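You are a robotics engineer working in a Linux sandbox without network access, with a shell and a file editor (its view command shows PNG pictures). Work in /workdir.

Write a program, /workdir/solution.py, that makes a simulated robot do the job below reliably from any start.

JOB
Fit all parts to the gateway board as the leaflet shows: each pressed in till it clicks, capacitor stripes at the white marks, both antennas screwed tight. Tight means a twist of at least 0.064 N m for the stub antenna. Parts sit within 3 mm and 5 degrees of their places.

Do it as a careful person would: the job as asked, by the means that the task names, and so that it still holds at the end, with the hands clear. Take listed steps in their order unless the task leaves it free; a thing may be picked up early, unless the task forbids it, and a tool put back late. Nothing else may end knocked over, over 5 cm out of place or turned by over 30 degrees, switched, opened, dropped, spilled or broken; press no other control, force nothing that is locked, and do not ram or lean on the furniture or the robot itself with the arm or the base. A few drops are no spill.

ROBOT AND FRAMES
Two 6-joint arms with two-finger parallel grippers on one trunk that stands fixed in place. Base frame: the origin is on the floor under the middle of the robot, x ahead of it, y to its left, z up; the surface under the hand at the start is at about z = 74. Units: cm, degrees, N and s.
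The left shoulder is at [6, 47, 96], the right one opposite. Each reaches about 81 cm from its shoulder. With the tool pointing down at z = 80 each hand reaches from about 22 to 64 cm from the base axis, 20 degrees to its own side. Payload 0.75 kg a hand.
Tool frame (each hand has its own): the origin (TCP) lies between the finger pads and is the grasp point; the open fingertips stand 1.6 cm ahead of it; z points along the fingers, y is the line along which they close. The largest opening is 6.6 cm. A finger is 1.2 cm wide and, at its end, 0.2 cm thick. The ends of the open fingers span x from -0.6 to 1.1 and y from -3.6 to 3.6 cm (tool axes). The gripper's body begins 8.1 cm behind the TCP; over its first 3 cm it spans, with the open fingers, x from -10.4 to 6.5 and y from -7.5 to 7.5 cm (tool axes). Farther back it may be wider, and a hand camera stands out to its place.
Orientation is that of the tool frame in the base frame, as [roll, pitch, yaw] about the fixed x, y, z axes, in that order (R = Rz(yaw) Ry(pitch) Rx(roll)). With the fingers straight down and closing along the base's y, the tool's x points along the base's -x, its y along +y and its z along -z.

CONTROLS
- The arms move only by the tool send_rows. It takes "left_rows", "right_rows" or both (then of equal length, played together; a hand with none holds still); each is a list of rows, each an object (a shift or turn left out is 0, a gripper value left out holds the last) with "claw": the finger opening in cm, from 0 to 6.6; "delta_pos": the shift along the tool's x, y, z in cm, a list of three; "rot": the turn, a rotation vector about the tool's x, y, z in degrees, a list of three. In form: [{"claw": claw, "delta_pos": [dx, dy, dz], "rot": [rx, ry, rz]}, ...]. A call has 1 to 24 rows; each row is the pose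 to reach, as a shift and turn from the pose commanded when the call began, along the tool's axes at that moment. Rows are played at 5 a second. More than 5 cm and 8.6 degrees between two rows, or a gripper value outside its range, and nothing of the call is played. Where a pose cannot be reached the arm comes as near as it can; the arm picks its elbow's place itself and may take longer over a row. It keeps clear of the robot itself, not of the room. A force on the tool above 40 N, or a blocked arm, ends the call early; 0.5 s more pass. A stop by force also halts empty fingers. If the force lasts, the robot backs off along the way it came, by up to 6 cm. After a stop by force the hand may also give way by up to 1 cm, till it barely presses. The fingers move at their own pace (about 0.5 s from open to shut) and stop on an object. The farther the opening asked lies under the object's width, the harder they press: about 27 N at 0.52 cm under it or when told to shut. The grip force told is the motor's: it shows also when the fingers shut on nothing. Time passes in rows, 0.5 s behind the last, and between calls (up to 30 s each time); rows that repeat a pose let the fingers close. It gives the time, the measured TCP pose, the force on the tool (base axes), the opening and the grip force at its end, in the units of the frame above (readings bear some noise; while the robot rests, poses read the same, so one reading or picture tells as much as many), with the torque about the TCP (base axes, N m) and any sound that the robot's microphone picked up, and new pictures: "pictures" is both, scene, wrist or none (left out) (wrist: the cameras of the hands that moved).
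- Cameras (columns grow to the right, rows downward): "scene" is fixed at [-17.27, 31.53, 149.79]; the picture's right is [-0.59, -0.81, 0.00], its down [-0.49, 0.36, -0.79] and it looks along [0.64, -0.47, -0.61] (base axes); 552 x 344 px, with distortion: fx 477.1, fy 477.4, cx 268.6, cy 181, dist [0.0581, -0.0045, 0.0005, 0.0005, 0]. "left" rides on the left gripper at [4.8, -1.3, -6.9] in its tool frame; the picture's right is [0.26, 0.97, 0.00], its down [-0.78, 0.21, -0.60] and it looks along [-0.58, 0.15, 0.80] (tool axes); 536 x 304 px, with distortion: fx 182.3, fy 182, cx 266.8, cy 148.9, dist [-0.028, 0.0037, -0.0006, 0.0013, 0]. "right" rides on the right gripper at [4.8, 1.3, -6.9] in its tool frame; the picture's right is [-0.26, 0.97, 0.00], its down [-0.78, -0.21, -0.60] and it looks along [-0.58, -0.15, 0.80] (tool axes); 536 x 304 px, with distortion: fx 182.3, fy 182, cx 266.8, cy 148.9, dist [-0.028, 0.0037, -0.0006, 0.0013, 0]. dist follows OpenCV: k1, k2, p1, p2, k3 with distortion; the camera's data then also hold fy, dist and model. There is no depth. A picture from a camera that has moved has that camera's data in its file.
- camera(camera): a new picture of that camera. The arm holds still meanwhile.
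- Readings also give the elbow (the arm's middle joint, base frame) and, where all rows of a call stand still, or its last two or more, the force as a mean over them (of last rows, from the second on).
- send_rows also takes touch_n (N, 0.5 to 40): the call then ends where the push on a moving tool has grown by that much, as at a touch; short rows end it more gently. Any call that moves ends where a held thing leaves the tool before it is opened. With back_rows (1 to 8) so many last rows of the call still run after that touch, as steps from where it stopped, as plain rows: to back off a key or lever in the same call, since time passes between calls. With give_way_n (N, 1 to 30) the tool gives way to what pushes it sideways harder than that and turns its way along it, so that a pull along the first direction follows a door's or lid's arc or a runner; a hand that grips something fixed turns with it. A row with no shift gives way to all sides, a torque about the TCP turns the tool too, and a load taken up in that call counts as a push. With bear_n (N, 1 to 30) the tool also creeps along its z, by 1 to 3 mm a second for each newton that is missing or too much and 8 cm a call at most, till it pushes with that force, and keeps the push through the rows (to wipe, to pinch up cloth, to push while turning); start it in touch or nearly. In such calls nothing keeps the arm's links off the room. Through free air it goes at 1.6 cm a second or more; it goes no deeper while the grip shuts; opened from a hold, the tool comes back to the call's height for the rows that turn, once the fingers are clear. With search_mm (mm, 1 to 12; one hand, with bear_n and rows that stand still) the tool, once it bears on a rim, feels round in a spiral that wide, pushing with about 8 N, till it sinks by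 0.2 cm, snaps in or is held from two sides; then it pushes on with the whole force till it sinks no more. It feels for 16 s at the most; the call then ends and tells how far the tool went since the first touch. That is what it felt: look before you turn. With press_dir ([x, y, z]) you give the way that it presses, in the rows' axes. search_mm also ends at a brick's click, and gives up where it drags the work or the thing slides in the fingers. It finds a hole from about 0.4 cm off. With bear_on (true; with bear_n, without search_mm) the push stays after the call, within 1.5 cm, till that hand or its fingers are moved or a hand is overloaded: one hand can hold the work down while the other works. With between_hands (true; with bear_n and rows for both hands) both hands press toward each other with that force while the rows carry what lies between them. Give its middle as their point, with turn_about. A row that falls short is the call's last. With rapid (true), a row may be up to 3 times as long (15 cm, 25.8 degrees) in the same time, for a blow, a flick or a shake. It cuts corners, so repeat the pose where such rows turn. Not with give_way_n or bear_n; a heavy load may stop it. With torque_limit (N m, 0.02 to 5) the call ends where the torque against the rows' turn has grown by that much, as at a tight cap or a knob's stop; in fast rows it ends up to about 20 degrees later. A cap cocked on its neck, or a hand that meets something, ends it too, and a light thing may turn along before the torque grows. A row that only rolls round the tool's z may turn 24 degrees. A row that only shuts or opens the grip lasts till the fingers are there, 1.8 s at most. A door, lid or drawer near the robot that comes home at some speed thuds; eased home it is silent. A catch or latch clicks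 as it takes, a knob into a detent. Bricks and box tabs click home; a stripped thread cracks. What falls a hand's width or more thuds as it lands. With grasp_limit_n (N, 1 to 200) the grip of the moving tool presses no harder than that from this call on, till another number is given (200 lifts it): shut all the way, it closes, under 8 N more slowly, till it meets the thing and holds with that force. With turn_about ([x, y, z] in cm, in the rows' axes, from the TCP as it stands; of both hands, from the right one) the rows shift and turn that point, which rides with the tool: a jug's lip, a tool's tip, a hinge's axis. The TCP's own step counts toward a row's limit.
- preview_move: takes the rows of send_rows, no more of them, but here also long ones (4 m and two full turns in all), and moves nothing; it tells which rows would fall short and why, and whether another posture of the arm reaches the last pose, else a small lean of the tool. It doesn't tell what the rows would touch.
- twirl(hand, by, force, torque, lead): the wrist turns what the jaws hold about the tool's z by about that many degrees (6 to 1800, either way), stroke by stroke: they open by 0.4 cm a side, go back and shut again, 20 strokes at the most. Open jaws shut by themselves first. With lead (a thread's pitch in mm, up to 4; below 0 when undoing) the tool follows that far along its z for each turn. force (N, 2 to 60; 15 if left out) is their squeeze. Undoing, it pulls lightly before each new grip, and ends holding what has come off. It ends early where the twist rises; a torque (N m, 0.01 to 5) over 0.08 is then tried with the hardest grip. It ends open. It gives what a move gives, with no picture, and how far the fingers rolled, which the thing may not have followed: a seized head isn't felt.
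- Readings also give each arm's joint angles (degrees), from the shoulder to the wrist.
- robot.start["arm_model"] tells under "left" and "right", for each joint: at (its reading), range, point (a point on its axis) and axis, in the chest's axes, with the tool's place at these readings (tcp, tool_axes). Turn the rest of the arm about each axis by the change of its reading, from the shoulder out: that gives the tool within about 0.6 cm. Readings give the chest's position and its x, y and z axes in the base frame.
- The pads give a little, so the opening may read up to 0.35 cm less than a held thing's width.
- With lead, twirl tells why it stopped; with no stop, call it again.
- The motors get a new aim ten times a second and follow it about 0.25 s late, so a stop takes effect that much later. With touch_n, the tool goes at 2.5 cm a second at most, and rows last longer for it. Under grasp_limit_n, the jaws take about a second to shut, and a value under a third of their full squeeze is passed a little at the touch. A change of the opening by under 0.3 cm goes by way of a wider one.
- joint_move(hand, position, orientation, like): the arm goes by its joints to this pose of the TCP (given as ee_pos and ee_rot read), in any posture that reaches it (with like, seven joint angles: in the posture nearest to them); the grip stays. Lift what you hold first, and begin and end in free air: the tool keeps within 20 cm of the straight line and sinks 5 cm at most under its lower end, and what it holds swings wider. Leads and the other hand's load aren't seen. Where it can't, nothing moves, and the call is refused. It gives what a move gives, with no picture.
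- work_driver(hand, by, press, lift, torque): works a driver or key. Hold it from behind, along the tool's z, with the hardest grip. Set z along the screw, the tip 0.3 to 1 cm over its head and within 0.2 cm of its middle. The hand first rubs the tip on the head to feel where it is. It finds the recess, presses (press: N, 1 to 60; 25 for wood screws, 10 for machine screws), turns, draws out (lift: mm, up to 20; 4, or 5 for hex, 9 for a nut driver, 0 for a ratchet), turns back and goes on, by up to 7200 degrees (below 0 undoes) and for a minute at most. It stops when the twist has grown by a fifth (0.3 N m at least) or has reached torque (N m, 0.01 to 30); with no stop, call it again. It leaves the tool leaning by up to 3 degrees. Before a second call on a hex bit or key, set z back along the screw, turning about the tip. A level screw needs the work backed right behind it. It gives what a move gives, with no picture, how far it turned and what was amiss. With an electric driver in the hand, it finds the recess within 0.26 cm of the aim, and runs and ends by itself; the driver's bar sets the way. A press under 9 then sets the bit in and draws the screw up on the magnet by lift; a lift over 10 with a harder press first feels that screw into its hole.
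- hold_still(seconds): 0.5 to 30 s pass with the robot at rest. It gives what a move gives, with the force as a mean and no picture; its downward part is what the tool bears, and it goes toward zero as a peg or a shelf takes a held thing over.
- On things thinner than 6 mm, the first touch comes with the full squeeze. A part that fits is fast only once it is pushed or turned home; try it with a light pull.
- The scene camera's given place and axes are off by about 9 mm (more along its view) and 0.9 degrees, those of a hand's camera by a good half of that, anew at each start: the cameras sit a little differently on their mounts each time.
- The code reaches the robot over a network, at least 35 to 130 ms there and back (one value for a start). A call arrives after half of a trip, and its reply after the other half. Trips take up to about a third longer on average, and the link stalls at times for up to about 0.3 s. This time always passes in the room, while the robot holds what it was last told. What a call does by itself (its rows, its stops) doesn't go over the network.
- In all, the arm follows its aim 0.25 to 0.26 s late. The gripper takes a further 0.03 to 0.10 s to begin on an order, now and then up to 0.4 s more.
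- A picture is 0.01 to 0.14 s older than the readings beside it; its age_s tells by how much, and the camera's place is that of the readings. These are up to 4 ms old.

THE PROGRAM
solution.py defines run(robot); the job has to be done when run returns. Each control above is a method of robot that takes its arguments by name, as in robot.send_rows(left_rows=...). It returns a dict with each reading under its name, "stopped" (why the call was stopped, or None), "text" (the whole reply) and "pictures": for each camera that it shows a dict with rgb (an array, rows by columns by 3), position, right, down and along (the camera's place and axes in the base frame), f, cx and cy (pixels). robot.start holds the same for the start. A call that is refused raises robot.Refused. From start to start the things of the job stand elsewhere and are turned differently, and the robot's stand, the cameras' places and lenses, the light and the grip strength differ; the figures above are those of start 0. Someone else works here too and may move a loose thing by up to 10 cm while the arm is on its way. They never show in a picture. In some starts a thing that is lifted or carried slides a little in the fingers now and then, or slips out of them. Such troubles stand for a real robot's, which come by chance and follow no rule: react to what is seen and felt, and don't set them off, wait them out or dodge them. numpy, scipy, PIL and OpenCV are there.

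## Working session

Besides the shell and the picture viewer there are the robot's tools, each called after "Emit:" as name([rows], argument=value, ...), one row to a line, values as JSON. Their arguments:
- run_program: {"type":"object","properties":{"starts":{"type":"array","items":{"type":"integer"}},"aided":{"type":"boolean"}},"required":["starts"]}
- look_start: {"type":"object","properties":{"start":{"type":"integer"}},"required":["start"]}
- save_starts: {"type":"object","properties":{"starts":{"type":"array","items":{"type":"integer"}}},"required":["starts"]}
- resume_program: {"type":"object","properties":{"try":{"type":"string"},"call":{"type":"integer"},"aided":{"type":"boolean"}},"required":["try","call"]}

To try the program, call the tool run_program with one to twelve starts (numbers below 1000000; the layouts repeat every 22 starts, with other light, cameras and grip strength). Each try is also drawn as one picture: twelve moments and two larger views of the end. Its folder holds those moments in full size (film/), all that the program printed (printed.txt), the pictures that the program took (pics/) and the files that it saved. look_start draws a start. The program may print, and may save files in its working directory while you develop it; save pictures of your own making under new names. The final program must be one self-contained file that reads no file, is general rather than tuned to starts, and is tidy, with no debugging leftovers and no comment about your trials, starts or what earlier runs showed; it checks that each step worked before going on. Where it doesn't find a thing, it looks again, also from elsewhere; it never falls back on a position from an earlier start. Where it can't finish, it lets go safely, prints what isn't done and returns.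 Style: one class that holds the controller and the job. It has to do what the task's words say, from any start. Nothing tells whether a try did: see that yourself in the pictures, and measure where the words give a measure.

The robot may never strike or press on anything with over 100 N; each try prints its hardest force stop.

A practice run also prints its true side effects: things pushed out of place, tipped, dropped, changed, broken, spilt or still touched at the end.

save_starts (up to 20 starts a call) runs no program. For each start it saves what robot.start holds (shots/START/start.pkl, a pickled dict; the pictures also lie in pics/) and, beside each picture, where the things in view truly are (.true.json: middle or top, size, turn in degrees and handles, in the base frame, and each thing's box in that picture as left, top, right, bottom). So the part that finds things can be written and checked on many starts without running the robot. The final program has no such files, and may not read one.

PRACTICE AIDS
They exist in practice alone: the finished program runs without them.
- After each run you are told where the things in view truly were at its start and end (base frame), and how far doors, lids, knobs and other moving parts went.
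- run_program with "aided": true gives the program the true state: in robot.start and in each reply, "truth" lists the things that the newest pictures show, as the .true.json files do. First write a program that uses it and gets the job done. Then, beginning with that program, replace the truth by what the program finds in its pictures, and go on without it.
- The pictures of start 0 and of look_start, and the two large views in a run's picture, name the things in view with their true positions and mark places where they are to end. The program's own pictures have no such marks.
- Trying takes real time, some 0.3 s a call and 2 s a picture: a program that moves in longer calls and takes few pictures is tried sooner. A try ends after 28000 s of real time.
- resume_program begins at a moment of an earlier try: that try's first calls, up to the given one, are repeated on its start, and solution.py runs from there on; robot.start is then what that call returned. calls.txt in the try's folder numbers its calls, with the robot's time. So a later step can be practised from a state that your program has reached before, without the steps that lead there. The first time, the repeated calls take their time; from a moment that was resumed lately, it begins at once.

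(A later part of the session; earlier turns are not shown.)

View /tmp/end_a.png

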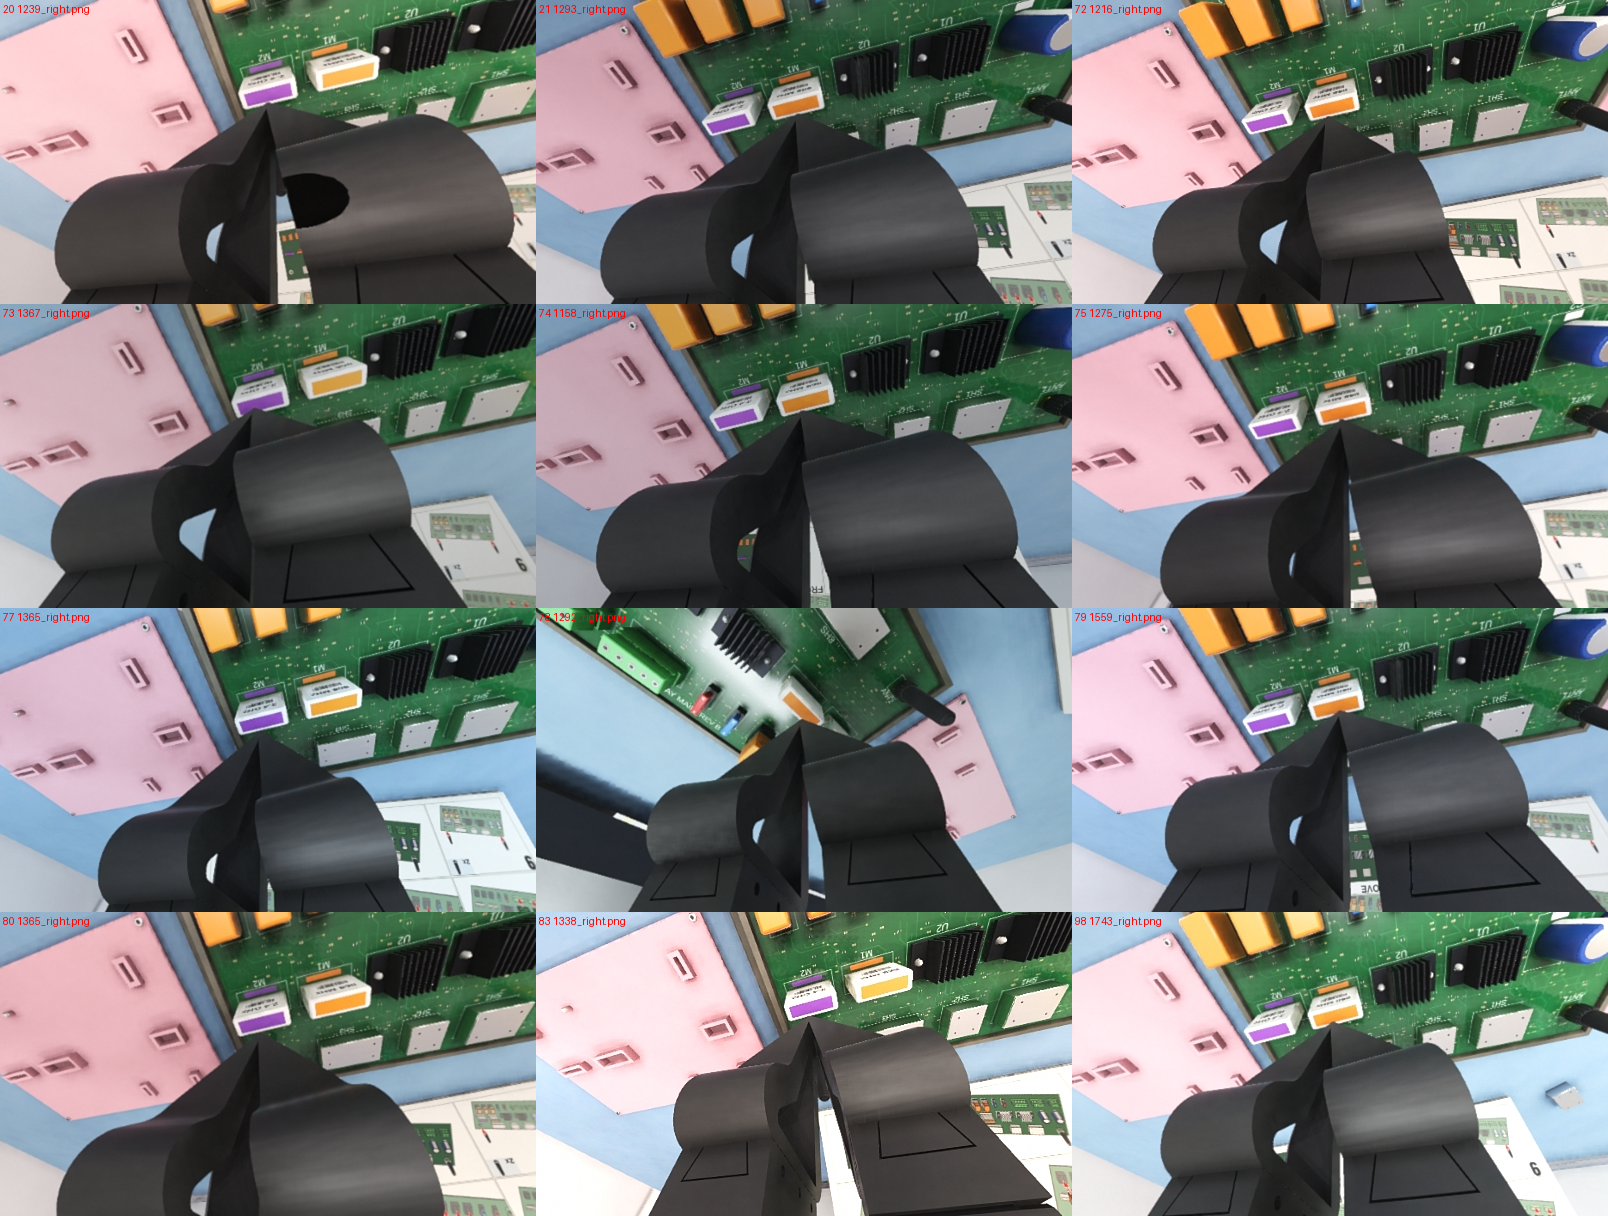

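View /tmp/end_c.png

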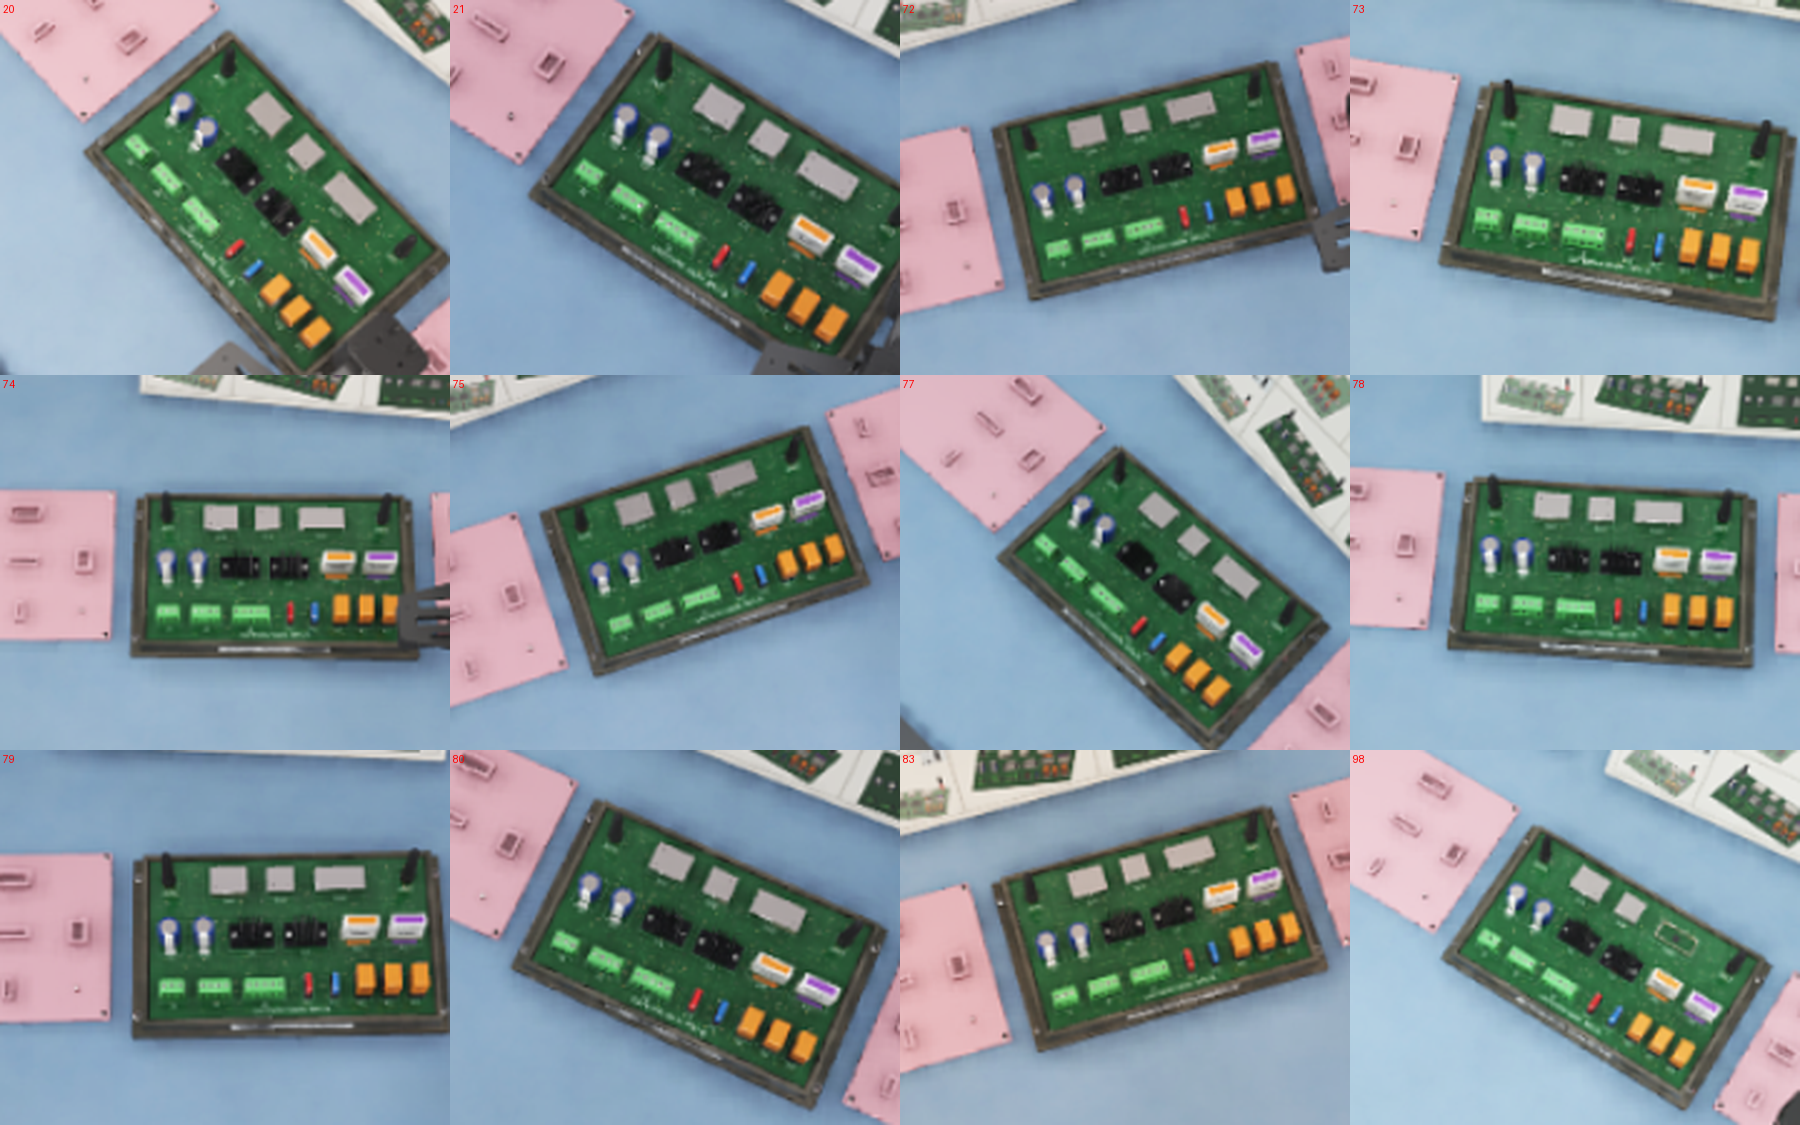

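```bash
cd /workdir && cmp solution.py runs/033_start20/solution.py && echo "identical to the tested file" && python3 -m py_compile solution.py && grep -nE "^(import|from) " solution.py; grep -cE "^class " solution.py; grep -nE "\bopen\(|pickle|truth|imwrite|\.save\(|np\.load" solution.py | head; for s in 20 21 72 73 74 75 77 78 79 80 83 98; do echo "== $s"; grep -v "no way to grasp" runs/033_start$s/printed.txt | cut -c1-120; done
```

```text
identical to the tested file
2:import contextlib
3:import functools
4:import itertools
5:import re
6:from types import SimpleNamespace as Record
8:import cv2
9:import numpy as np
10:from scipy.spatial import ConvexHull
11:from scipy.spatial.transform import Rotation
1
== 20
At 298 s: the long can has shifted in the fingers.
All parts clicked in, and both antennas are tight.
== 21
At 767 s: the relay is not gripped as it should be.
All parts clicked in, and both antennas are tight.
== 72
At 607 s: the 4-way plug has shifted in the fingers.
At 872 s: the relay has shifted in the fingers.
At 1174 s: the right arm did not get where it was sent.
All parts clicked in, and both antennas are tight.
== 73
At 1136 s: the capacitor no longer sits in the hand as planned.
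All parts clicked in, and both antennas are tight.
== 74
At 1113 s: the orange radio card has been moved.
All parts clicked in, and both antennas are tight.
== 75
At 1149 s: the right arm did not get where it was sent.
At 1577 s: the fingers slid off the antenna.
All parts clicked in, and both antennas are tight.
== 77
At 1902 s: the antenna does not go into ANT2.
All parts clicked in, and both antennas are tight.
== 78
At 1207 s: the capacitor's stripe cannot be made out.
At 1217 s: the capacitor has turned in the fingers.
All parts clicked in, and both antennas are tight.
== 79
At 684 s: the 5-way plug has shifted in the fingers.
At 799 s: the 3-way plug does not click into J1.
At 1489 s: the capacitor has shifted in the fingers.
At 1753 s: the purple radio card has shifted in the fingers.
All parts clicked in, and both antennas are tight.
== 80
At 214 s: the small can does not click into SH2.
All parts clicked in, and both antennas are tight.
== 83
At 1036 s: the relay has shifted in the fingers.
At 1850 s: the antenna has shifted in the fingers.
All parts clicked in, and both antennas are tight.
== 98
At 1846 s: the relay does not click into K3.
At 1946 s: the capacitor's stripe cannot be made out.
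Not done: long can in SH3.
```

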